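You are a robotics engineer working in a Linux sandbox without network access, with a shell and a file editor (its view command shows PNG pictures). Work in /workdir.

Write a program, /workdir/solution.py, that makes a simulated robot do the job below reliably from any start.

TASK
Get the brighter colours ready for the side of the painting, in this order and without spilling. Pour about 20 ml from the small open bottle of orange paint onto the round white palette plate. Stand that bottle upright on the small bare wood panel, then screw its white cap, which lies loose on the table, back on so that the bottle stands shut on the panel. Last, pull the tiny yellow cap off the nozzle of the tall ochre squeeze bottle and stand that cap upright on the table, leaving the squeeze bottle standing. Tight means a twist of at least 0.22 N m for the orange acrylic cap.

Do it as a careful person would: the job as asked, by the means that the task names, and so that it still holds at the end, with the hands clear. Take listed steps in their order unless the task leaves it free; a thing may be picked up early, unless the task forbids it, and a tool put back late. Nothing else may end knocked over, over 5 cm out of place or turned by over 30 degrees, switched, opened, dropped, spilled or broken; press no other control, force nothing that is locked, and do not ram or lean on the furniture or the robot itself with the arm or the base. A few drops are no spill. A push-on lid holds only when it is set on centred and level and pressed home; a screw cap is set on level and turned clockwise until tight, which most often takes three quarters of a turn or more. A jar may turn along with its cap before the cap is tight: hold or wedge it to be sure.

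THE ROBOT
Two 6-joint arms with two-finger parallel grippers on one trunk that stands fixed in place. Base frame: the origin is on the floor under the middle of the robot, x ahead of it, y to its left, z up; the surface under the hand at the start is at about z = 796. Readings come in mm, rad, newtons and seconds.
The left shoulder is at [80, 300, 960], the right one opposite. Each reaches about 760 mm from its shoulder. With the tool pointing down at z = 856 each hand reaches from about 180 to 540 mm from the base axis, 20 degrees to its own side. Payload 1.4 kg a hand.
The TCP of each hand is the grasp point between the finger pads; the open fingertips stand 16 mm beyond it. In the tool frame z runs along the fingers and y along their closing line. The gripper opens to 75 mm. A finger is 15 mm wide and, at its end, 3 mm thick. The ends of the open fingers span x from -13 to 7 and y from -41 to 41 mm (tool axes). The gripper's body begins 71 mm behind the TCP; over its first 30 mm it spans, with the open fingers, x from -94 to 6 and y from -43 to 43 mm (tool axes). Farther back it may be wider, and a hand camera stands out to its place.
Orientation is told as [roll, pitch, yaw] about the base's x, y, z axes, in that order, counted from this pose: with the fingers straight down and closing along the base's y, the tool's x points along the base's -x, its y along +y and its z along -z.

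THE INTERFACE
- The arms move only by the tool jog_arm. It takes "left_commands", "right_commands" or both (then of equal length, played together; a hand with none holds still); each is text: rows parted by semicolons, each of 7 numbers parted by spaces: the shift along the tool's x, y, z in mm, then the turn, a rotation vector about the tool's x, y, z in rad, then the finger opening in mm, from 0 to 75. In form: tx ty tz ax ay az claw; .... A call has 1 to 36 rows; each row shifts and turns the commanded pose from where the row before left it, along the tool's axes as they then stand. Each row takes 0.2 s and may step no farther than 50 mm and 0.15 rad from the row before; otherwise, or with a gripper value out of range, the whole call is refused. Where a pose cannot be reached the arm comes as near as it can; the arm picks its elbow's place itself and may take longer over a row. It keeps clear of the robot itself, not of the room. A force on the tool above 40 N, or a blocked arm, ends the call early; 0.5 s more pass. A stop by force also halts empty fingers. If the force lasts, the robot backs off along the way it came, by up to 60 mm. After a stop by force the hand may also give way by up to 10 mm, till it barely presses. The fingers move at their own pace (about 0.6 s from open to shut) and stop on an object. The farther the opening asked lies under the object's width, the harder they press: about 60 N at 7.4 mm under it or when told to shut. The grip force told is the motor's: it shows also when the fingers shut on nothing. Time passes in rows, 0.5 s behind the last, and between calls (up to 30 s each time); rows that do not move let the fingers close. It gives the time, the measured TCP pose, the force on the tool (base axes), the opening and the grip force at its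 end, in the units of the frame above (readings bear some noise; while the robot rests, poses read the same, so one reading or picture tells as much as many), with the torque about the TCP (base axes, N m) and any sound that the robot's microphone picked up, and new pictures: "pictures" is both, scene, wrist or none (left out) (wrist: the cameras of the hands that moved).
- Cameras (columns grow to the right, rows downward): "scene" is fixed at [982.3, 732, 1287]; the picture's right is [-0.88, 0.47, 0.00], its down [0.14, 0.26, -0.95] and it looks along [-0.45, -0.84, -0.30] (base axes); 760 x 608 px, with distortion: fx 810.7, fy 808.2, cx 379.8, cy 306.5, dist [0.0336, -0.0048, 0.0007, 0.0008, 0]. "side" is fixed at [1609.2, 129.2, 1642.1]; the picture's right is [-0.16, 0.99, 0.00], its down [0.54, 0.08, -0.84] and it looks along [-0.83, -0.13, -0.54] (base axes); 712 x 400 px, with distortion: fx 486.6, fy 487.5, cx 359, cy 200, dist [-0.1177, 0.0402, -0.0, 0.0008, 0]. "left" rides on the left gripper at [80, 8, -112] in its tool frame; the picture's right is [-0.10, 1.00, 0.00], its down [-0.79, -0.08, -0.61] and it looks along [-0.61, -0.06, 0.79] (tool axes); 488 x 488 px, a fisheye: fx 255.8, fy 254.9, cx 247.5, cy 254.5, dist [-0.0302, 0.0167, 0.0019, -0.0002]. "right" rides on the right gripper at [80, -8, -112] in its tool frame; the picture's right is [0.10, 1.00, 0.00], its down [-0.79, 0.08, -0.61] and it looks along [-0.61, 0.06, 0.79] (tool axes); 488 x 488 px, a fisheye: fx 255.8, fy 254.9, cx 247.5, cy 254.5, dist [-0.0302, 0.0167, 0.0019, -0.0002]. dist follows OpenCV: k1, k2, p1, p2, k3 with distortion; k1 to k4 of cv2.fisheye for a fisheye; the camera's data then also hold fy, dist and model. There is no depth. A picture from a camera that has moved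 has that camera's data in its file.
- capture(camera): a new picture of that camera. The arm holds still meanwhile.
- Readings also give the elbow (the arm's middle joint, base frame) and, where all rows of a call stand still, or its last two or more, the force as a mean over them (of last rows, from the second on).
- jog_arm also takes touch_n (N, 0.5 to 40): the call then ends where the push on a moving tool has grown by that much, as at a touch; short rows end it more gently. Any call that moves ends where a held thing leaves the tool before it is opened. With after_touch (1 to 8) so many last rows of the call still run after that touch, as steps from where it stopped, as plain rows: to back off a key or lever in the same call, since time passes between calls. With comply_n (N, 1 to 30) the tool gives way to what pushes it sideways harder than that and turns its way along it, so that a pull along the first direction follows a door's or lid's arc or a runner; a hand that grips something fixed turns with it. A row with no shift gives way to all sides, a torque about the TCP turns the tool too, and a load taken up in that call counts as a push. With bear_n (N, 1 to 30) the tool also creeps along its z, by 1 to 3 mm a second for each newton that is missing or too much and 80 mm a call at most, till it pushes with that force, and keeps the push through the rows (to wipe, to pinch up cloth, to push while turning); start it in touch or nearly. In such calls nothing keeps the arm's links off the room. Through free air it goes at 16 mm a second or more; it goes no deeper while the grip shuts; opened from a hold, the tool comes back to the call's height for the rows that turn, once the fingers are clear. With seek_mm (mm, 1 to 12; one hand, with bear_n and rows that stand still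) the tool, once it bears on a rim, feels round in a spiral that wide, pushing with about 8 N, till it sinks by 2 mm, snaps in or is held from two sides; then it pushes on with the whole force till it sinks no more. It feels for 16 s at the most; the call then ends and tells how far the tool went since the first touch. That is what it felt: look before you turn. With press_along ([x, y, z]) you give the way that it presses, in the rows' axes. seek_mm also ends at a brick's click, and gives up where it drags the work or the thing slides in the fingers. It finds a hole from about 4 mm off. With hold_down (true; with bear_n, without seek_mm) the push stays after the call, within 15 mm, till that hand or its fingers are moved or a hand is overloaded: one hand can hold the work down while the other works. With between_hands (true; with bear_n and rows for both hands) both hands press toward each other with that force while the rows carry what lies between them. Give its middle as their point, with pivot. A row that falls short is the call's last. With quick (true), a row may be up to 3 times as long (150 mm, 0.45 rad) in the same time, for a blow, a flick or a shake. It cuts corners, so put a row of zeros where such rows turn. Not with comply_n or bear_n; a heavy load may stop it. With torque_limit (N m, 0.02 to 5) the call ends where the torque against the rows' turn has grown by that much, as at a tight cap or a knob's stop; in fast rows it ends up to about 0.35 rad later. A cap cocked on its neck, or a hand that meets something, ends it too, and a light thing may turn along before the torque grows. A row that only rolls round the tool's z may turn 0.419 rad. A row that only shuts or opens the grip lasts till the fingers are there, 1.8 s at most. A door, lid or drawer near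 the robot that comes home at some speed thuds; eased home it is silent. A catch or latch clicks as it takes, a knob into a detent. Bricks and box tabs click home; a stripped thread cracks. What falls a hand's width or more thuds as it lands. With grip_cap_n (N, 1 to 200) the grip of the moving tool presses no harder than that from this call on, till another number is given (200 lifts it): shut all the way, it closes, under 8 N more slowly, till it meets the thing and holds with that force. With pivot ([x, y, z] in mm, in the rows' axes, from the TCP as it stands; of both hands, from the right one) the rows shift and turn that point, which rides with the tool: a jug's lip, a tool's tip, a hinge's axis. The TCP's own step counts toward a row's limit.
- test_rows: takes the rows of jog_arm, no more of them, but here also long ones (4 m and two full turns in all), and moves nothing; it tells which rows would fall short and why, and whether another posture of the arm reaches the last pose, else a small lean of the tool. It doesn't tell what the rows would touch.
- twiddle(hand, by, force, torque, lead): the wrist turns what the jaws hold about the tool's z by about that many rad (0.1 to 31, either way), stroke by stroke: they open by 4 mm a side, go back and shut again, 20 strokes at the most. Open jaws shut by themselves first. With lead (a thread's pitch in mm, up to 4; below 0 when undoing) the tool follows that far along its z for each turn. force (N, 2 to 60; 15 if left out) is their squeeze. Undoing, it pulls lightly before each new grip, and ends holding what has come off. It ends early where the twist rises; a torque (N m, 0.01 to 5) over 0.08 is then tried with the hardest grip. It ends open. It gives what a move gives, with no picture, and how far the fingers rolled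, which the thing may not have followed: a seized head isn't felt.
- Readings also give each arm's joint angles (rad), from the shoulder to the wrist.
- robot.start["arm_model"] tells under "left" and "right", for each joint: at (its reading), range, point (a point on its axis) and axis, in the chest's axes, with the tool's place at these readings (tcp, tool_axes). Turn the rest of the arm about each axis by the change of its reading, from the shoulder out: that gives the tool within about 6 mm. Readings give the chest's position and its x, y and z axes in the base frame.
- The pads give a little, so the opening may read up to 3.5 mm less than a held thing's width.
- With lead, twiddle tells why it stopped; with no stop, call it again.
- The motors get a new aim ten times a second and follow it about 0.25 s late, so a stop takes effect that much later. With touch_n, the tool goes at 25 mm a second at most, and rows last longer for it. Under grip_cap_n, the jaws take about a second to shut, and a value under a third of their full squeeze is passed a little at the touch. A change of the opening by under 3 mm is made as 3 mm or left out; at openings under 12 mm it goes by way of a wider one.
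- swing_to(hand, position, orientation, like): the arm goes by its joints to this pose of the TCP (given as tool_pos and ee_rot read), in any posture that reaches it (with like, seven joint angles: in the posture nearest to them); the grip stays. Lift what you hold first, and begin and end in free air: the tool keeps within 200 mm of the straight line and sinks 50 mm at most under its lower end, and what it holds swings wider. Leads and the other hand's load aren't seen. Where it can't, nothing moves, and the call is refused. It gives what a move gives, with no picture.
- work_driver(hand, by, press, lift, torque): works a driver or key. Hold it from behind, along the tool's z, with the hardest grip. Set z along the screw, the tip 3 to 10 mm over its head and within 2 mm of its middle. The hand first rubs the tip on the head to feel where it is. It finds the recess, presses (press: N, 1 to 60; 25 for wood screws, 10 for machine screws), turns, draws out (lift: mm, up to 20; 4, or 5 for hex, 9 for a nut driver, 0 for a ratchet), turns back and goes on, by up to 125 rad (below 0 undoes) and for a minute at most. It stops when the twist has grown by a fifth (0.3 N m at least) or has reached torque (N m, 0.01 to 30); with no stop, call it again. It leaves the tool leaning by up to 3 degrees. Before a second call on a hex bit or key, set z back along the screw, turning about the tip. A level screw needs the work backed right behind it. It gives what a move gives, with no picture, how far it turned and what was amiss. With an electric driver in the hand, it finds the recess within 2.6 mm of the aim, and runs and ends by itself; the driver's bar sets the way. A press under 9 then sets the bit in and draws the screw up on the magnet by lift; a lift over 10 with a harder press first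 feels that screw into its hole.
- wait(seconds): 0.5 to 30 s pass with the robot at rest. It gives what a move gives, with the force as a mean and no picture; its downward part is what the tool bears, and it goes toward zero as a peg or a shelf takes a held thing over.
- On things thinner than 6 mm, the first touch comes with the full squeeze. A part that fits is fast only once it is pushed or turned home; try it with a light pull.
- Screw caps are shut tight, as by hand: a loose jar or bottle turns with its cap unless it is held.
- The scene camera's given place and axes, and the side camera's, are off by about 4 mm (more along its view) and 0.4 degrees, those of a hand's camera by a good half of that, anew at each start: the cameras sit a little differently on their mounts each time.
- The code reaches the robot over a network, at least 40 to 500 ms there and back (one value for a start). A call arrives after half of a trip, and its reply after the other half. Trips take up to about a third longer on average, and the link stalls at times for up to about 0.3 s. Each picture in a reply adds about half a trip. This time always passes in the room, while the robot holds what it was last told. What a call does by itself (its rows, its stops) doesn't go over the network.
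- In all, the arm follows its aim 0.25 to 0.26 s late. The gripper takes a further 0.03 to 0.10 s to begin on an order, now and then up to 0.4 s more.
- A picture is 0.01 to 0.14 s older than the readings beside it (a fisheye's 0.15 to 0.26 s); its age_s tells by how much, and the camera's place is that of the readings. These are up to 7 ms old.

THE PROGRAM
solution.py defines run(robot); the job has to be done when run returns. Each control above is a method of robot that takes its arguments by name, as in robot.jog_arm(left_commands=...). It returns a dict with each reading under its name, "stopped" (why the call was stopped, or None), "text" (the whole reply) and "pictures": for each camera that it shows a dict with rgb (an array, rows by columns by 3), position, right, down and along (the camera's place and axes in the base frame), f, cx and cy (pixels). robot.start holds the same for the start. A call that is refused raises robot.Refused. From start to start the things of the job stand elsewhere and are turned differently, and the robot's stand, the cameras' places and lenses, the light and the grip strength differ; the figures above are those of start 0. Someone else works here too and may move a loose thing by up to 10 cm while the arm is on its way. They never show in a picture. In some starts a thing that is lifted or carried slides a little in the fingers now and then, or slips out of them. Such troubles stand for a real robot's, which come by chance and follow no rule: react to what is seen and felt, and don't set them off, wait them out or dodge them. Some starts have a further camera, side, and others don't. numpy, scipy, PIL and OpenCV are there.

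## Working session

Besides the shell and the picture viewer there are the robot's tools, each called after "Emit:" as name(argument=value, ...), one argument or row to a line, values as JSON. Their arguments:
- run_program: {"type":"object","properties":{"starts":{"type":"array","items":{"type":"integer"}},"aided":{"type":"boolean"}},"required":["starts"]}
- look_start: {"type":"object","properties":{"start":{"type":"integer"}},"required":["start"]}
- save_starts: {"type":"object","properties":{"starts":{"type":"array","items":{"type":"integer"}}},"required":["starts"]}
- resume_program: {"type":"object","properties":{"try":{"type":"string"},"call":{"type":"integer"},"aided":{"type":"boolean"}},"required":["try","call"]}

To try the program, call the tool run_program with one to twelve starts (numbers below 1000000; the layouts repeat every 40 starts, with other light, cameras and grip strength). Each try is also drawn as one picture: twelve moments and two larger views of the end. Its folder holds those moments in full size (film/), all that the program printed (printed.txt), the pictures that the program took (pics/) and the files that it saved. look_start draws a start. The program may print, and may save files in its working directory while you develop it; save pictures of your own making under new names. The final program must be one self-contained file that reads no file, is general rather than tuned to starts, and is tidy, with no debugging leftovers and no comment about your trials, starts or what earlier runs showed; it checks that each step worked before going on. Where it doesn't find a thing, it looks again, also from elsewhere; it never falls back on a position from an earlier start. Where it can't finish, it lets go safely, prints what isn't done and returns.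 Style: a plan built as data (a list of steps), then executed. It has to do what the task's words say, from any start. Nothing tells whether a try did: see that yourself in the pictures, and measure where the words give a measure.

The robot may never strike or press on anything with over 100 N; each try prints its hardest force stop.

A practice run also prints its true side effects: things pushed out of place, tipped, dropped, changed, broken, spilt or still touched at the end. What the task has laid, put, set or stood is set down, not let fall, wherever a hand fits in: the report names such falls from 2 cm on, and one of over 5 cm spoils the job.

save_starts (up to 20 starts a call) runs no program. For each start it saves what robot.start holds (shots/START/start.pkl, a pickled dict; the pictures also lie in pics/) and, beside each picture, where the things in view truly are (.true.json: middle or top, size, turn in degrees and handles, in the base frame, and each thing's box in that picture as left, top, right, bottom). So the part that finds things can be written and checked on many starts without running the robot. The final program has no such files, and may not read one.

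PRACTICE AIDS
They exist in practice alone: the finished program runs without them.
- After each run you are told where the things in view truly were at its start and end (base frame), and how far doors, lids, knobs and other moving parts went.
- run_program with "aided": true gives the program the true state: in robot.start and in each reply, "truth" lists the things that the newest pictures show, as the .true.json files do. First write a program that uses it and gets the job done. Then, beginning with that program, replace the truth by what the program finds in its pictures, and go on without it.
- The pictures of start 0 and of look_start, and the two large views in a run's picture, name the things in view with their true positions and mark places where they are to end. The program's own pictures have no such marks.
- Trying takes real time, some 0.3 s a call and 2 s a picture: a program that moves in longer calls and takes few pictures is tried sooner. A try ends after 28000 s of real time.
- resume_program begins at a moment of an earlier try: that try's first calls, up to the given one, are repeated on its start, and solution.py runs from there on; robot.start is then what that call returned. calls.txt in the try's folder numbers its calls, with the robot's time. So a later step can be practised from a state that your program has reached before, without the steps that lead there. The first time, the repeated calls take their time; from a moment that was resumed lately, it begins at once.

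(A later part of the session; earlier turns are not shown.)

```bash
cd /workdir && cmp solution.py clean_038.py && echo same; sed -n 18,62p runs/038_start529/calls.txt | tr '\n' ';' | sed 's/jog_arm/J/g; s/capture/C/g; s/ s / /g'; echo; ls runs/038_start529/pics | grep png | head -50 | tr '\n' ' '
```

```text
same
18 31.6 J;19 31.9 C;20 34.1 J;21 36.5 J;22 36.9 C;23 37.6 C;24 38.1 C;25 38.7 C;26 40.3 C;27 47.4 J;28 49.1 J;29 49.4 C;30 52.4 J;31 52.7 C;32 54.7 J;33 56.9 J;34 57.2 C;35 57.8 C;36 59.3 C;37 62.2 J;38 63.8 J;39 65.4 J;40 65.8 C;41 68.8 J;42 69.1 C;43 71.4 J;44 73.4 J;45 75.7 J;46 77.9 J;47 80.1 J;48 82.3 J;49 84.6 J;50 86.8 J;51 89.0 J;52 91.3 J;53 93.5 J;54 95.8 J;55 98.1 J;56 100.3 J;57 102.6 J;58 104.9 J;59 106.9 J;60 109.3 wait;61 109.6 C;62 113.2 J;
000_left.png 000_right.png 000_scene.png 000_side.png 003_scene.png 005_right.png 006_scene.png 008_right.png 009_scene.png 011_right.png 012_scene.png 013_right.png 014_scene.png 016_right.png 019_right.png 021_right.png 025_right.png 026_right.png 027_scene.png 028_right.png 029_scene.png 033_right.png 035_right.png 039_right.png 040_right.png 042_scene.png 047_right.png 049_right.png 052_right.png 053_right.png 054_right.png 056_right.png 057_right.png 058_right.png 060_right.png 061_right.png 062_right.png 064_right.png 065_right.png 066_right.png 068_right.png 069_right.png 070_right.png 074_right.png 077_right.png 078_scene.png 079_side.png 080_scene.png 082_right.png 084_scene.png 
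```

View /workdir/runs/038_start529/film.png

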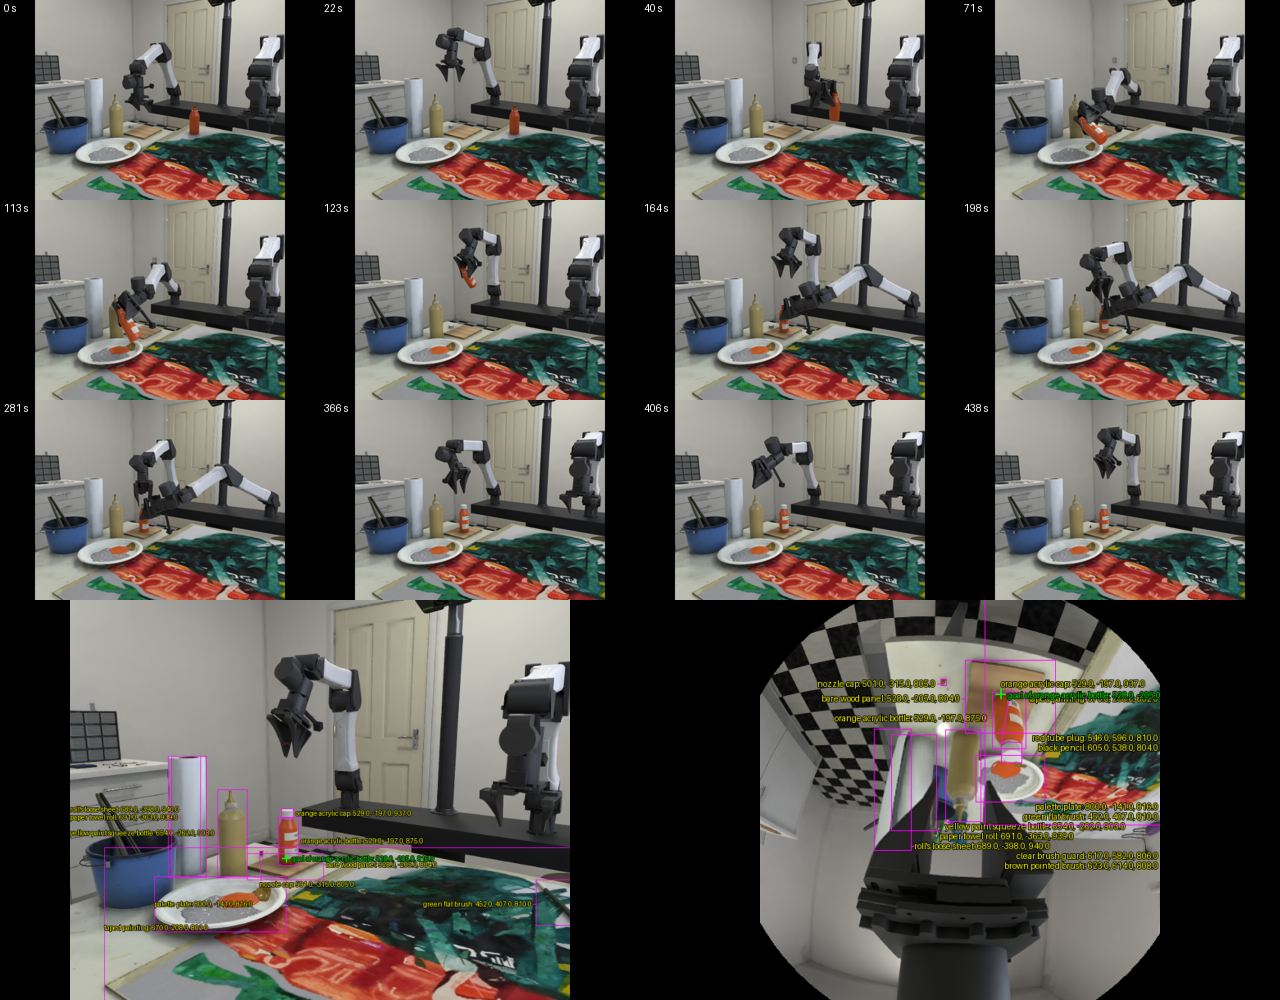

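```bash
cd /workdir; cmp solution.py clean_038.py && echo same; ls runs | tail -20; cat runs/038_start529/printed.txt; sed -n 20,50p runs/038_start529/calls.txt | cut -c1-260; ls runs/038_start529/pics | head -80
```

```text
same
036_start19
036_start24
036_start3
036_start6
037_start24
037_start28
037_start45
037_start6
038_start520
038_start521
038_start523
038_start525
038_start526
038_start527
038_start529
038_start530
038_start531
038_start532
038_start533
038_start534
Could not pour 20 ml on the plate: the right arm was stopped: stopped in row 4 (right hand): the arm was blocked; the commanded pose is now the measured one.
About 21 ml of paint lie on the plate.
The white cap is tight: it stood a twist of 0.59 N m.
All done.
20 34.1 s jog_arm
21 36.5 s jog_arm
22 36.9 s capture
23 37.6 s capture
24 38.1 s capture
25 38.7 s capture
26 40.3 s capture
27 47.4 s jog_arm
28 49.1 s jog_arm
29 49.4 s capture
30 52.4 s jog_arm
31 52.7 s capture
32 54.7 s jog_arm
33 56.9 s jog_arm
34 57.2 s capture
35 57.8 s capture
36 59.3 s capture
37 62.2 s jog_arm
38 63.8 s jog_arm
39 65.4 s jog_arm
40 65.8 s capture
41 68.8 s jog_arm
42 69.1 s capture
43 71.4 s jog_arm
44 73.4 s jog_arm
45 75.7 s jog_arm
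46 77.9 s jog_arm
47 80.1 s jog_arm
48 82.3 s jog_arm
49 84.6 s jog_arm
50 86.8 s jog_arm
000_left.json
000_left.png
000_right.json
000_right.png
000_scene.json
000_scene.png
000_side.json
000_side.png
003_scene.json
003_scene.png
005_right.json
005_right.png
006_scene.json
006_scene.png
008_right.json
008_right.png
009_scene.json
009_scene.png
011_right.json
011_right.png
012_scene.json
012_scene.png
013_right.json
013_right.png
014_scene.json
014_scene.png
016_right.json
016_right.png
019_right.json
019_right.png
021_right.json
021_right.png
025_right.json
025_right.png
026_right.json
026_right.png
027_scene.json
027_scene.png
028_right.json
028_right.png
029_scene.json
029_scene.png
033_right.json
033_right.png
035_right.json
035_right.png
039_right.json
039_right.png
040_right.json
040_right.png
042_scene.json
042_scene.png
047_right.json
047_right.png
049_right.json
049_right.png
052_right.json
052_right.png
053_right.json
053_right.png
054_right.json
054_right.png
056_right.json
056_right.png
057_right.json
057_right.png
058_right.json
058_right.png
060_right.json
060_right.png
061_right.json
061_right.png
062_right.json
062_right.png
064_right.json
064_right.png
065_right.json
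065_right.png
066_right.json
066_right.png
```

```bash
cd /workdir; cat src/70_bottle.py
```

```text
# ---------------------------------------------------------------- the orange bottle

CLASPS = {"right": (82, 0), "left": (75, 7)}    # the TCP's height, and how far short of the axis it stays
GRIP_DIP, BOTTLE_FORCE, BOTTLE_WEIGHT = 16.0, 45, 1.85
LIP_RADIUS = 11.8
CARRY_TILT, FIRST_TILT, LAST_TILT = 40, 64, 97
BOTTLE_RIM = 5                      # pixels round the bottle that do not count as paint
PUDDLE_DEPTH = 14.0                 # from the plate's rim down to the paint's surface
AREA_PER_ML = 230.0                 # the paint spreads till it is a good 4 mm deep
ML_PER_DEGREE = 4.3                 # what more tilt lets out in the end
FLOW_LAG = 4.0                      # seconds by which the flow trails the tilt
RUN_ON = 1.7                        # seconds for which it still runs after a picture


def from_behind(tool):
    """Tool poses that lead from behind to a given one."""
    back = -level(heading_of(tool))
    return [shifted(tool, 35 * UP + 75 * back), shifted(tool, 8 * UP + 50 * back), tool]


def side_way(foot, heading, hand):
    """Tool poses that lead from the side onto the bottle standing at foot."""
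    height, short = CLASPS[hand]
    return from_behind(pose(foot + height * UP - short * level(heading), aim(heading, GRIP_DIP)))


def foot_of(job, name):
    return job.belief.at(name) - UP * THINGS[name].shape.height / 2


def clasp_bottle(job, arm):
    """Close a hand round the standing bottle, looking all the way whether it is still there."""
    for _ in range(4):
        job.find("bottle")
        foot = foot_of(job, "bottle")
        headings = range(-100, 101, 5)
        costs = 0.25 * np.array(headings) if arm is job.left else 0     # leave room for the right hand
        heading = headings[job.best(arm, [side_way(foot, heading, arm.hand) for heading in headings], costs,
                                    "reach the bottle", opening=OPEN, ignore=("table", "bottle"))]
        if job.approach(arm, "bottle", lambda: side_way(foot_of(job, "bottle"), heading, arm.hand), 2.5):
            arm.grip(0, BOTTLE_FORCE)
            if 42 < arm.gap < 52:
                return
            arm.grip(OPEN)
            arm.go(*from_behind(arm.goal)[1::-1])
    raise Failed("the fingers did not close on the bottle")


def take_bottle(job):
    arm = job.right
    if job.belief.holder["bottle"]:
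        return
    clasp_bottle(job, arm)
    job.belief.put("bottle", job.belief.place("bottle"), spread(2, 1.5), "right")
    arm.go(shifted(arm.tool, 25 * UP), shifted(arm.tool, 70 * UP), pace=12, load=BOTTLE_WEIGHT)
    job.check_hold("bottle")


def upright(job, name, heading):
    """The axes that a carried thing has when it is upright and the tool points along a heading."""
    along = job.belief.in_hand(name)[2, :3]
    return rot(UP * (np.radians(heading) - np.arctan2(along[1], along[0])))


def stood(job, name, foot, heading):
    """The tool pose at which a carried thing stands upright on foot."""
    place = pose(foot + UP * THINGS[name].shape.height / 2, upright(job, name, heading))
    return place @ inverse(job.belief.in_hand(name))


Pouring = namedtuple("Pouring", "lip heading toward")


def tipped(job, pouring, tilts):
    """The tool poses at which the bottle is tilted by so many degrees over the pouring spot."""
    tilts = np.radians(np.array(tilts, float))
    toward = level(pouring.toward)
    turn = rot(tilts[:, None] * np.cross(UP, toward))
    hanging = BOTTLE.height * np.cos(tilts) + (BOTTLE.radius - LIP_RADIUS) * np.sin(tilts)
    lips = pouring.lip + np.maximum(TABLE_Z + 60 + hanging - pouring.lip[2], 0)[:, None] * UP
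    middles = lips - turn @ (UP * BOTTLE.height / 2 + LIP_RADIUS * toward)
    return pose(middles, turn @ upright(job, "bottle", pouring.heading)) @ inverse(job.belief.in_hand("bottle"))


def in_sight(job, view, tools, spots):
    """For each tool pose, the share of a full puddle round its spot that the camera would see."""
    cameras = tools @ inverse(job.right.tool) @ view.pose
    ring = np.array([level(heading) for heading in range(0, 360, 30)])
    puddles = spots[:, None] + np.vstack([22 * ring[::2], 46 * ring])
    return sample(view.clear, view.lens((puddles - cameras[:, None, :3, 3]) @ cameras[:, :3, :3])).mean(1)


def choose_pouring(job):
    """The way to pour that has most room, with the lip low over the plate and the puddle in sight."""
    plate, random = job.belief.at("plate"), job.space.random
    view = job.check_hold("bottle")
    view.hide(BOTTLE.hull(job.belief.place("bottle")), BOTTLE_RIM)
    # A trial is the lip's offset from the plate, the tool's heading, and the turn from it to the pour.
    trials = random.uniform([-45, -45, 45, -100, -130], [45, 45, 115, 100, 130], (4000, 5))
    for scatter in (10, 6, 3, 0):
        trials = trials[(np.hypot(*trials[:, :2].T) < 50) & (trials[:, 2] > 45) & (trials[:, 2] < 125)
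                        & (np.abs(trials[:, 4]) > 35)]
        pourings = [Pouring(plate + trial[:3], trial[3], trial[3] + trial[4]) for trial in trials]
        ways = np.array([tipped(job, pouring, (CARRY_TILT, FIRST_TILT, 80, LAST_TILT)) for pouring in pourings])
        spots = plate + trials[:, :3] * [1, 1, 0] - PUDDLE_DEPTH * UP
        hidden = 2 - in_sight(job, view, ways[:, 2], spots) - in_sight(job, view, ways[:, 3], spots)
        costs = (0.15 * np.hypot(*trials[:, :2].T) + 0.2 * trials[:, 2]
                 + 0.1 * np.abs(np.abs(trials[:, 4]) - 90) + 50 * hidden)
        if not scatter:
            return pourings[job.best(job.right, ways, costs, "pour", enough=28)]
        leaders = trials[np.argsort(-job.merits(job.right, ways, enough=28) + costs)[:25]]
        trials = np.vstack([leaders, np.repeat(leaders, 20, 0) + random.normal(0, scatter, (500, 5))])


def paint_on_plate(job, view):
    """Millilitres of orange paint on the plate, from the area of its puddle; None if the plate is gone."""
    view, plate = job.sight.shaded(view, "plate", BOTTLE_RIM), job.belief.place("plate")
    rim = fit_outline(view, PLATE, plate, spread(4, 1), 4)
    if not rim or rim.share < 0.3:
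        return None
    steps = np.arange(-100.0, 101)
    offsets = np.stack(np.meshgrid(steps, steps, [-PUDDLE_DEPTH]), -1)[:, :, 0]
    orange = sample(view.like["paint"] * view.clear, view.pixel(plate[:3, 3] + offsets)) > 0.5
    orange &= np.linalg.norm(offsets[..., :2], axis=-1) < 98
    orange = cv2.morphologyEx(orange.astype(np.uint8), cv2.MORPH_OPEN, np.ones((7, 7)))
    outlines = cv2.findContours(orange, cv2.RETR_EXTERNAL, cv2.CHAIN_APPROX_NONE)[0]
    return sum(cv2.contourArea(cv2.convexHull(outline)) for outline in outlines) / AREA_PER_ML


def lean_over_plate(job):
    """Bring the bottle over the plate and tilt it to short of pouring; give the way to pour."""
    arm = job.right
    for _ in range(4):
        job.find("plate")
        pouring, plate = choose_pouring(job), job.belief.at("plate")
        job.travel(arm, tipped(job, pouring, [CARRY_TILT])[0], pace=15)
        for tilt in (CARRY_TILT, FIRST_TILT):
            arm.go(*tipped(job, pouring, [(CARRY_TILT + tilt) / 2, tilt]), pace=15)
            if not job.is_there("plate", plate, job.check_hold("bottle")):
                arm.go(*tipped(job, pouring, [CARRY_TILT]), pace=15)
                break
        else:
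            arm.settle(tipped(job, pouring, [FIRST_TILT])[0], 4)
            return pouring
    raise Failed("the plate was not under the bottle")


def trickle(job, pouring, tilt, millilitres):
    """Tilt on by small steps till the puddle, with what is still to run, is full; give the last tilt."""
    arm, last_tilt, history = job.right, LAST_TILT, []
    for _ in range(60):
        arm.follow(tipped(job, pouring, [tilt]), rest=3, pictures="wrist")
        seen = paint_on_plate(job, job.sight.plain_view("right", arm.reply["pictures"]["right"], arm.gap))
        if seen is None or not job.holds("bottle"):
            break
        history.append((arm.reply["time"], seen))
        seconds, grown = np.subtract(history[-1], history[-2:][0])
        rate = max(grown, 0) / max(seconds, 1)
        if seen + (RUN_ON + seconds / 2) * rate > millilitres or tilt >= last_tilt and rate < 0.1:
            break
        if seen - history[0][1] < 0.3:
            step = 1.5
        else:
            step = np.clip(0.6 * (millilitres + 2 - seen - FLOW_LAG * rate) / ML_PER_DEGREE, 0, 1)
        if seen - history[0][1] > 2:       # whatever the pictures show, so much more tilt must do
            last_tilt = min(last_tilt, tilt + (millilitres - seen) / ML_PER_DEGREE + 1)
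        tilt = min(tilt + step, last_tilt)
    arm.go(*tipped(job, pouring, [tilt - 6, tilt - 12]), pace=15)
    return tilt


def pour(job, millilitres):
    """Pour while the hand's camera measures the puddle, and top it up if it is short."""
    arm, pouring = job.right, None
    for _ in range(4):
        if job.poured > 0.87 * millilitres:
            break
        if pouring is None:
            pouring, tilt = lean_over_plate(job), FIRST_TILT
        tilt = trickle(job, pouring, tilt, millilitres + 0.7) - 2
        job.robot.wait(seconds=1.5)
        seen = paint_on_plate(job, job.check_hold("bottle"))
        job.poured = job.poured if seen is None else seen
        if seen is None or job.poured > 0.87 * millilitres:
            arm.go(*tipped(job, pouring, np.linspace(tilt - 15, CARRY_TILT, 4)), pace=15)
            pouring = None
    if job.poured <= 0.87 * millilitres:
        raise Failed("too little paint came out")
    print(f"About {job.poured:.0f} ml of paint lie on the plate.")


def choose_stand(job):
    """Where on the panel to stand the bottle, as an offset from its middle, and the tool's heading."""
    top = job.belief.at("panel") * [1, 1, 0] + PANEL_Z * UP
    offsets = [np.zeros(3)] + [reach * level(heading) for reach in (12, 24) for heading in range(0, 360, 45)]
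    trials = [(offset, heading) for offset in offsets for heading in range(-60, 101, 10)]
    ways = [[stood(job, "bottle", top + offset - back * level(heading), heading) for back in (0, 30, 60)]
            for offset, heading in trials]
    spots = top + np.array([offset for offset, _ in trials])
    stretch = np.linalg.norm((spots - SHOULDER["left"])[:, :2], axis=1)
    screwing = np.array([[pinched("cap", spot + (BOTTLE.height - SEAT_DEPTH) * UP, heading, max(SCREW_DIPS))
                          for heading in (40, 50, 60)] for spot in spots])
    crowding = 35 - job.space.room("right", screwing, SCREW_OPENING, ignore=("table",))[0].min(1)
    costs = (0.2 * np.linalg.norm(spots - top, axis=1) + 0.5 * np.maximum(stretch - 670, 0)
             + np.maximum(crowding, 0))
    return trials[job.best(job.right, ways, costs, "stand the bottle on the panel", ignore=("table",))]


def check_on_panel(job):
    job.find("bottle")
    if np.abs(carry(inverse(job.belief.place("panel")), job.belief.at("bottle"))[:2]).max() > 45:
        raise Failed("the bottle does not stand on the panel")


def stand_bottle(job):
    arm, belief = job.right, job.belief

    def over_spot(height):
        return stood(job, "bottle", belief.at("panel") * [1, 1, 0] + offset + (PANEL_Z + height) * UP, heading)

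    for _ in range(4):
        job.find("panel")
        (offset, heading), panel = choose_stand(job), belief.at("panel")
        job.travel(arm, over_spot(50), pace=15)
        if job.is_there("panel", panel, job.check_hold("bottle")):
            break
    else:
        raise Failed("the panel was not under the bottle")
    arm.go(over_spot(12), pace=10)
    job.check_hold("bottle")
    arm.settle(over_spot(10), 2)
    arm.go(over_spot(0), pace=4)
    for depth in (2, 8, 14):
        arm.follow([over_spot(-depth)] * 3, load=0)
        if foot_of(job, "bottle")[2] > PANEL_Z - depth - 5:
            break
    job.release(arm, "bottle", PANEL_Z, OPEN)
    arm.go(*side_way(foot_of(job, "bottle"), heading, "right")[1::-1], pace=12)
    check_on_panel(job)


def hold_bottle(job):
    """Steady the bottle with the left hand, once the right hand has made way."""
    job.make_way()
    clasp_bottle(job, job.left)
```

```bash
cd /workdir; python3 - <<'E'
from PIL import Image
fs=['026_right','028_right','033_right','035_right','039_right','040_right']
ims=[Image.open(f'runs/038_start529/pics/{f}.png').convert('RGB') for f in fs]
W=Image.new('RGB',(488*3,488*2))
for i,im in enumerate(ims): W.paste(im,(488*(i%3),488*(i//3)))
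W.save('/tmp/m529.png')
fs=['027_scene','029_scene','042_scene']
ims=[Image.open(f'runs/038_start529/pics/{f}.png').convert('RGB') for f in fs]
W=Image.new('RGB',(760*2,608*2))
for i,im in enumerate(ims): W.paste(im,(760*(i%2),608*(i//2)))
W.save('/tmp/s529.png')
E
cat runs/038_start529/calls.txt | sed -n 1,20p; ls runs/038_start529 runs/038_start529/film; cat runs/038_start529/pics/033_right.json | head -30
```

```text
1 6.8 s jog_arm
2 7.2 s capture
3 9.7 s jog_arm
4 10.0 s capture
5 11.2 s capture
6 13.8 s jog_arm
7 14.1 s capture
8 15.4 s capture
9 18.6 s jog_arm
10 18.9 s capture
11 20.2 s capture
12 21.1 s capture
13 21.8 s capture
14 26.3 s jog_arm
15 26.6 s capture
16 28.8 s jog_arm
17 29.1 s capture
18 31.6 s jog_arm
19 31.9 s capture
20 34.1 s jog_arm
runs/038_start529:
calls.txt
film
film.png
pics
printed.txt
solution.py

runs/038_start529/film:
00_0s.png
01_22s.png
02_40s.png
03_71s.png
04_113s.png
05_123s.png
06_164s.png
07_198s.png
08_281s.png
09_366s.png
10_406s.png
11_438s.png
{"position": [654.7, -72.4, 899.1], "right": [0.0185, 0.819, 0.5735], "down": [-0.5321, -0.4776, 0.6991], "along": [0.8465, -0.3181, 0.4269], "f": 255.8, "cx": 247.5, "cy": 254.5, "fy": 254.9, "dist": [-0.0302, 0.0167, 0.0019, -0.0002], "model": "fisheye", "age_s": 0.207}
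```

View /tmp/m529.png

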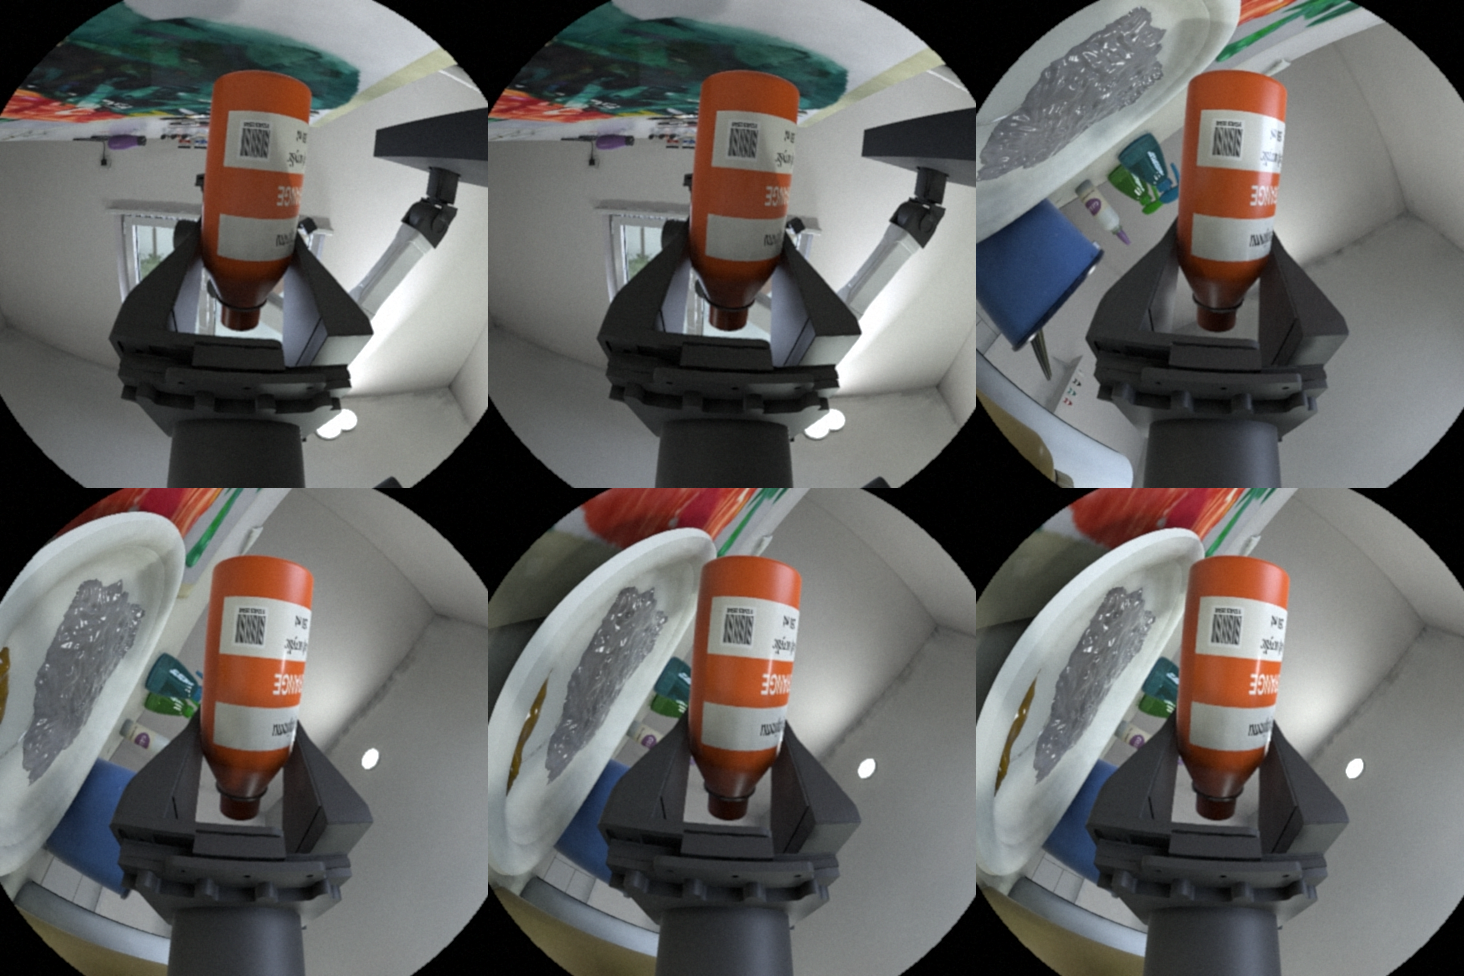

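View /tmp/s529.png

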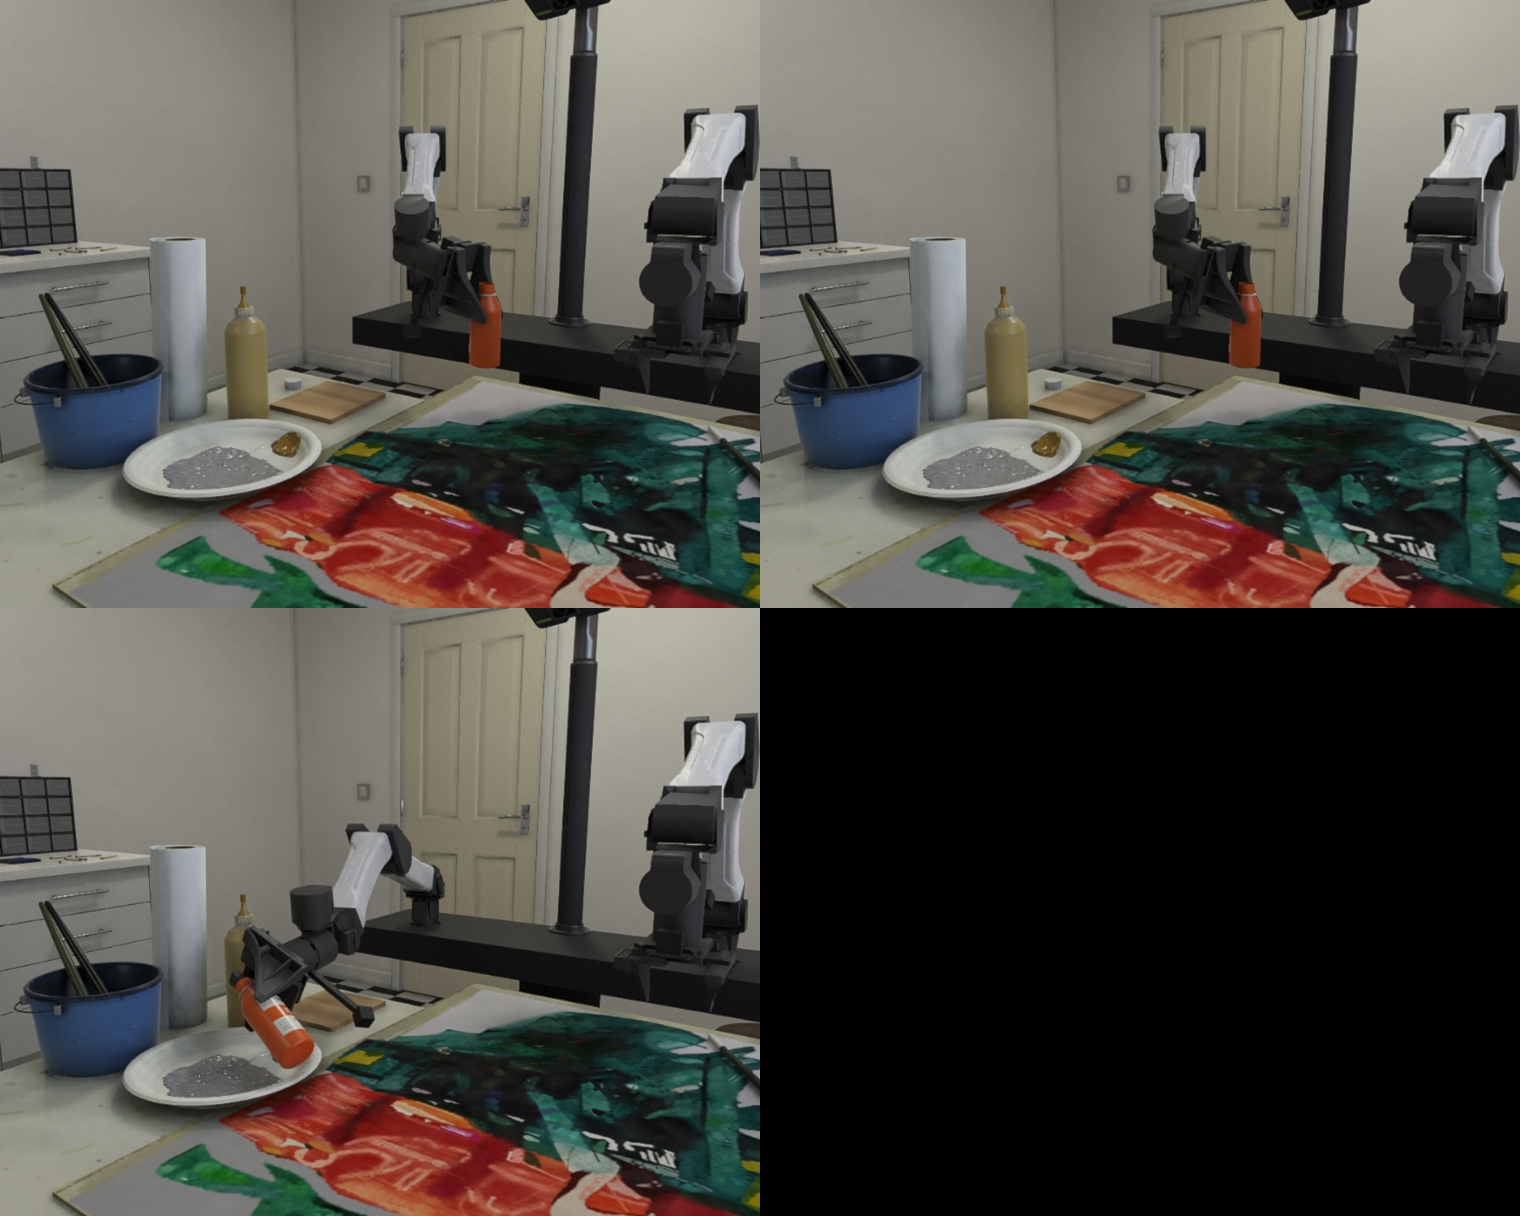

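```bash
cd /workdir; for f in runs/038_start529/pics/0[2-6]*_right.json; do python3 -c "
import json,sys
d=json.load(open('$f')); print('$f'[-14:], d['position'], d['along'])"; done; sed -n 50,80p runs/038_start529/calls.txt; cat src/50_arm.py
```

```text
021_right.json [393.9, -106.5, 851.7] [-0.0062, 0.9242, 0.3818]
025_right.json [396.5, -106.8, 922.0] [-0.0028, 0.9252, 0.3795]
026_right.json [396.5, -106.8, 922.0] [-0.0029, 0.9251, 0.3796]
028_right.json [396.6, -106.8, 922.1] [-0.003, 0.9251, 0.3797]
033_right.json [654.7, -72.4, 899.1] [0.8465, -0.3181, 0.4269]
035_right.json [657.3, -47.4, 893.7] [0.8208, -0.4563, 0.3436]
039_right.json [649.8, -47.4, 874.9] [0.8335, -0.4582, 0.3087]
040_right.json [649.8, -47.4, 874.8] [0.8336, -0.4582, 0.3086]
047_right.json [628.7, -68.9, 897.2] [0.8907, -0.187, 0.4143]
049_right.json [623.5, -42.5, 898.5] [0.8824, -0.3291, 0.3365]
052_right.json [625.9, -45.2, 893.4] [0.8873, -0.3251, 0.3273]
053_right.json [626.6, -44.6, 895.9] [0.8859, -0.3307, 0.3251]
054_right.json [626.5, -42.7, 897.7] [0.887, -0.3412, 0.3111]
056_right.json [626.1, -42.5, 898.9] [0.8891, -0.3429, 0.3029]
057_right.json [626.4, -41.1, 901.3] [0.8886, -0.3517, 0.2947]
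058_right.json [626.2, -39.5, 904.5] [0.8885, -0.3586, 0.2861]
060_right.json [626.4, -38.7, 907.7] [0.8883, -0.3664, 0.2768]
061_right.json [625.7, -38.6, 907.8] [0.8912, -0.3664, 0.2674]
062_right.json [625.4, -37.7, 910.7] [0.8925, -0.3733, 0.2531]
064_right.json [625.9, -37.2, 912.7] [0.8926, -0.3763, 0.2485]
065_right.json [625.9, -36.8, 915.5] [0.8916, -0.3803, 0.246]
066_right.json [625.9, -36.2, 917.6] [0.891, -0.3836, 0.2431]
068_right.json [625.9, -36.0, 919.9] [0.8922, -0.3862, 0.2345]
069_right.json [626.0, -35.6, 919.9] [0.8905, -0.388, 0.238]
50 86.8 s jog_arm
51 89.0 s jog_arm
52 91.3 s jog_arm
53 93.5 s jog_arm
54 95.8 s jog_arm
55 98.1 s jog_arm
56 100.3 s jog_arm
57 102.6 s jog_arm
58 104.9 s jog_arm
59 106.9 s jog_arm
60 109.3 s wait
61 109.6 s capture
62 113.2 s jog_arm
63 113.5 s capture
64 114.1 s capture
65 114.8 s capture
66 115.5 s capture
67 121.3 s jog_arm
68 121.7 s capture
69 122.6 s capture
70 127.1 s jog_arm
71 127.4 s capture
72 129.6 s jog_arm
73 129.9 s capture
74 131.9 s jog_arm
75 133.5 s jog_arm
76 135.2 s jog_arm
77 136.8 s jog_arm
78 138.7 s jog_arm
79 141.5 s jog_arm
80 141.8 s capture


# ---------------------------------------------------------------- moving an arm

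FRICTION = np.radians([0.18, 0.09, 0.07, 0.17, 0.2, 0.25])   # how far a joint trails its command,
FRICTION_GAIN = np.radians([0, 0.95, 1, 1.6, 0, 0]) / 1e3    # and how much more for each mm of lever
FRICTION_ONSET = 0.003                                       # rad of way in which that builds up
STIFFNESS = np.array([80, 80, 50, 10, 10, 10]) * 1e3         # N mm for each rad
BIAS_RANGE = 60.0                                            # mm of way for which a correction holds
BIAS_LIMIT = spread(7, 1.7)                                  # an error beyond that is a touch
LAG_LIMIT = spread(12, 2.3)                                  # beyond that, the command has been lost track of
LOAD_POINT = pose([30, 0, 8])
ROW_SHIFT, ROW_TURN, CALL_ROWS = 45.0, 0.14, 36


def steps_between(a, b, shift, turn):
    change = difference(b, a)
    return max(1, int(np.ceil(max(np.linalg.norm(change[:3]) / shift, np.linalg.norm(change[3:]) / turn))))


def trace(poses, shift, turn):
    """Poses along the straight ways through the given ones, the first left out."""
    return np.concatenate([between(a, b, steps_between(a, b, shift, turn))
                           for a, b in zip(poses[:-1], poses[1:])])


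class Arm:
    """One soft arm: brings its TCP to true poses by making up for friction, load and offsets."""

    def __init__(self, robot, hand, belief):
        self.robot, self.hand, self.belief = robot, hand, belief
        self.opening, self.load, self.emptied = OPEN, 0.0, False
        self.read(robot.start)
        self.rest_here()

    def read(self, reply):
        self.reply, self.gap = reply, reply[self.hand + "_finger_gap"]
        self.emptied = self.emptied or "left the tool" in (reply.get("stopped") or "")
        self.joints = solve(self.hand, read_pose(reply, self.hand))[0]
        self.belief.moved(self.hand, self.joints)

    def rest_here(self):
        """Take the present pose for the commanded one, as the robot does after a stop."""
        self.goal, self.aimed, self.load = self.tool, self.joints, 0 if self.emptied else self.load
        self.drag, self.bias = np.zeros(6), np.zeros(6)
        self.infer_command()

    def infer_command(self):
        """Work out from the readings which pose the robot is commanding."""
        self.command = forward(self.hand, self.joints + self.lead(self.joints, self.load))

    @property
    def tool(self):
        return self.belief.tool(self.hand)

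    @property
    def lag(self):
        """By how much the readings fall short of those aimed at."""
        return difference(forward(self.hand, self.aimed), forward(self.hand, self.joints))

    def lead(self, joints, load):
        """By how much the joints' commands must lead them, against friction and a load."""
        heights = (forward(self.hand, joints + 1e-4 * np.eye(7, 6)) @ LOAD_POINT)[:, 2, 3]
        levers = (heights[:6] - heights[6]) / 1e-4
        return (FRICTION + FRICTION_GAIN * np.abs(levers)) * self.drag + load * levers / STIFFNESS

    def send(self, commands, rest=1, **options):
        """Command these poses, then rest for some rows; return why the arm stopped, or None."""
        commands = trace([self.command, *commands], ROW_SHIFT, ROW_TURN)
        commands = list(commands) + [commands[-1]] * rest
        for first in range(0, len(commands), CALL_ROWS):
            rows = []
            for command in commands[first:first + CALL_ROWS]:
                step = difference(inverse(self.command) @ command, pose())
                rows.append(" ".join(f"{value:.5f}" for value in [*step, self.opening]))
                self.command = command
            self.read(self.robot.jog_arm(**{self.hand + "_commands": "; ".join(rows)}, **options))
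            if self.reply["stopped"]:
                self.rest_here()
                return self.reply["stopped"]
        if "out of reach" in self.reply["text"]:       # the robot has given up part of the command
            self.infer_command()
        return None

    def follow(self, tools, load=None, **options):
        """Go through true poses, one a row, while the load in newtons changes to a new one."""
        load, commands = self.load if load is None else load, []
        for tool, weight in zip(tools, np.linspace(self.load, load, len(tools) + 1)[1:]):
            self.bias *= np.exp(-np.linalg.norm(difference(tool, self.goal)[:3]) / BIAS_RANGE)
            joints = self.belief.readings_for(self.hand, nudge(tool, self.bias))[0]
            self.drag = np.clip(self.drag + (joints - self.aimed) / FRICTION_ONSET, -1, 1)
            self.goal, self.aimed = tool, joints
            joints = np.clip(joints + self.lead(joints, weight), JOINT_LOW + 0.04, JOINT_HIGH - 0.02)
            commands.append(forward(self.hand, joints))
        self.load = load
        return self.send(commands if len(commands) > 2 else between(self.command, commands[-1], 3), **options)

    def go(self, *goals, pace=25.0, **options):
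        """Go straight to each goal in turn, by pace mm a row."""
        stopped = self.follow(trace([self.goal, *goals], pace, pace / 250), **options)
        if stopped:
            raise Failed(f"the {self.hand} arm was stopped: {stopped}")

    def off(self, goal):
        """How far the TCP is from a goal, in mm, with each degree of turn counted as one."""
        change = difference(goal, self.tool)
        return max(np.linalg.norm(change[:3]), np.degrees(np.linalg.norm(change[3:])))

    def settle(self, goal, within=1.2, tries=4):
        """Work off the rest of the error, in free air."""
        for _ in range(tries):
            if self.off(goal) > within:
                self.bias = np.clip(0.3 * self.bias + 0.7 * self.lag, -BIAS_LIMIT, BIAS_LIMIT)
                self.go(goal, pace=10)

    def grip(self, opening, force=200):
        """Move the fingers. The arm's lead is eased meanwhile, or their jolt would let it slide on."""
        self.opening = opening
        self.send(between(forward(self.hand, self.joints), self.command, 3)[:1], rest=4, grip_cap_n=force)
        for _ in range(3):
            if opening == 0 and self.gap > 1.5 and self.reply[self.hand + "_grip_force"] < force / 3:
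                self.send([self.command], rest=2)       # they are still on their way
        self.emptied = False


# ---------------------------------------------------------------- keeping clear

CLEARANCE = 30.0


class Space:
    """Measures the room round an arm and finds ways through it."""

    def __init__(self, belief, arms):
        self.belief, self.arms = belief, arms
        self.random = np.random.default_rng(0)

    def spheres(self, hand, tools, joints, opening):
        """Spheres round an arm, its hand and what that carries."""
        belief, own = self.belief, [hand_spheres(opening)]
        for name in belief.base:
            if belief.holder[name] == hand:
                shape = THINGS[name].shape
                reach = max(shape.height / 2 - 0.8 * shape.radius, 0)
                centres = carry(belief.in_hand(name), np.linspace(-reach, reach, 5)[:, None] * UP)
                own.append(np.column_stack([centres, np.full(5, shape.radius)]))
        own = np.vstack(own)
        centres = tools[..., None, :3, 3] + own[:, :3] @ np.swapaxes(tools[..., :3, :3], -1, -2)
        own = np.concatenate([centres, 0 * centres[..., :1] + own[:, 3:]], -1)
        return np.concatenate([arm_spheres(hand, joints), own], -2)

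    def room(self, hand, tools, opening=None, ignore=(), wary=1):
        """At each tool pose: the least clearance, and the rad left to the nearest joint limit.

        Things count as wider by wary times the doubt about their places.
        """
        belief = self.belief
        joints, margin = belief.readings_for(hand, tools)
        spheres = self.spheres(hand, tools, joints + belief.part(hand + " joints"),
                               opening or self.arms[hand].gap)
        centres, radii = spheres[..., :3], spheres[..., 3]
        gaps = np.full(radii.shape, 200.0) if "table" in ignore else centres[..., 2] - PANEL_Z
        for name in belief.base:
            if name not in ignore and not belief.holder[name]:
                away = np.linalg.norm(centres[..., :2] - belief.at(name)[:2], axis=-1)
                for radius, top in THINGS[name].bulk:
                    out = away - radius - wary * min(belief.doubt(name), 20)
                    up = centres[..., 2] - TABLE_Z - top
                    gaps = np.minimum(gaps, np.where((out > 0) & (up > 0), np.hypot(out, up), np.maximum(out, up)))
        for other, arm in self.arms.items():
            if other != hand and other not in ignore:
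                for *centre, radius in self.spheres(other, arm.tool, solve(other, arm.tool)[0], arm.gap):
                    gaps = np.minimum(gaps, np.linalg.norm(centres - centre, axis=-1) - radius)
        gaps[..., 3:] = np.minimum(gaps[..., 3:], np.maximum(centres[..., 3:, 0] - 130, centres[..., 3:, 2] - 1050))
        return (gaps - radii).min(-1), margin

    def waypoints(self, hand, ends, count):
        """Random free poses near the way between two. They differ from that way in heading, not in lean."""
        random, way = self.random, np.concatenate([ends.repeat(3, 0), between(*ends, 10)])
        points = way[random.integers(0, len(way), 8 * count)]
        points[:, :3, 3] += random.normal([-20, 0, 60], [80, 70, 60], (8 * count, 3)) * random.uniform(
            0.3, 1.3, (8 * count, 1))
        points[:, :3, :3] = rot(random.normal(0, 0.3, (8 * count, 1)) * UP) @ points[:, :3, :3]
        room, margin = self.room(hand, points)
        return points[(room > CLEARANCE) & (margin > 0.1)][:count]

    def route(self, hand, goal):
        """Poses to go through to a goal: the cheapest path in a net of random waypoints."""
        ends = np.array([self.arms[hand].tool, goal])
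        room, margin = self.room(hand, ends)
        at_ends, least_margin = np.minimum(room, CLEARANCE) - 3, min(margin.min() - 0.02, 0.06)

        def lack(ways):
            """For each straight way, by how much its clearance falls short of what it has to have."""
            tools = np.array([between(a, b, 16) for a, b in ways])
            gone = np.linalg.norm(tools[:, :, None, :3, 3] - ends[:, :3, 3], axis=-1)
            needed = np.minimum((at_ends + 0.2 * np.maximum(gone - 15, 0)).min(-1), CLEARANCE)
            room, margin = self.room(hand, tools)
            return np.maximum(needed - room, 400 * (least_margin - margin)).max(1).clip(0)

        for count, tolerance in ((0, 0), (60, 3), (200, 10), (400, 20)):
            points = np.concatenate([ends, self.waypoints(hand, ends, count)]) if count else ends
            lengths = np.linalg.norm(points[:, None, :3, 3] - points[:, :3, 3], axis=-1)
            linked = lengths <= np.sort(lengths)[:, min(count, 12), None]
            linked[:2] = True
            pairs = np.argwhere(np.triu(linked | linked.T, 1))
            lacks, costs = np.zeros_like(lengths), np.zeros_like(lengths)
            lacks[tuple(pairs.T)] = lack(points[pairs])
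            costs[tuple(pairs.T)] = (60 + lengths + 20 * lacks + 2 * lacks ** 2)[tuple(pairs.T)]
            onward, path = dijkstra(costs, directed=False, indices=1, return_predecessors=True)[1], [0]
            while path[-1] != 1:
                path.append(onward[path[-1]])
            if (lacks + lacks.T)[path[:-1], path[1:]].max() <= tolerance:
                return points[path[1:]]
        raise Failed(f"no clear way for the {hand} arm")
```

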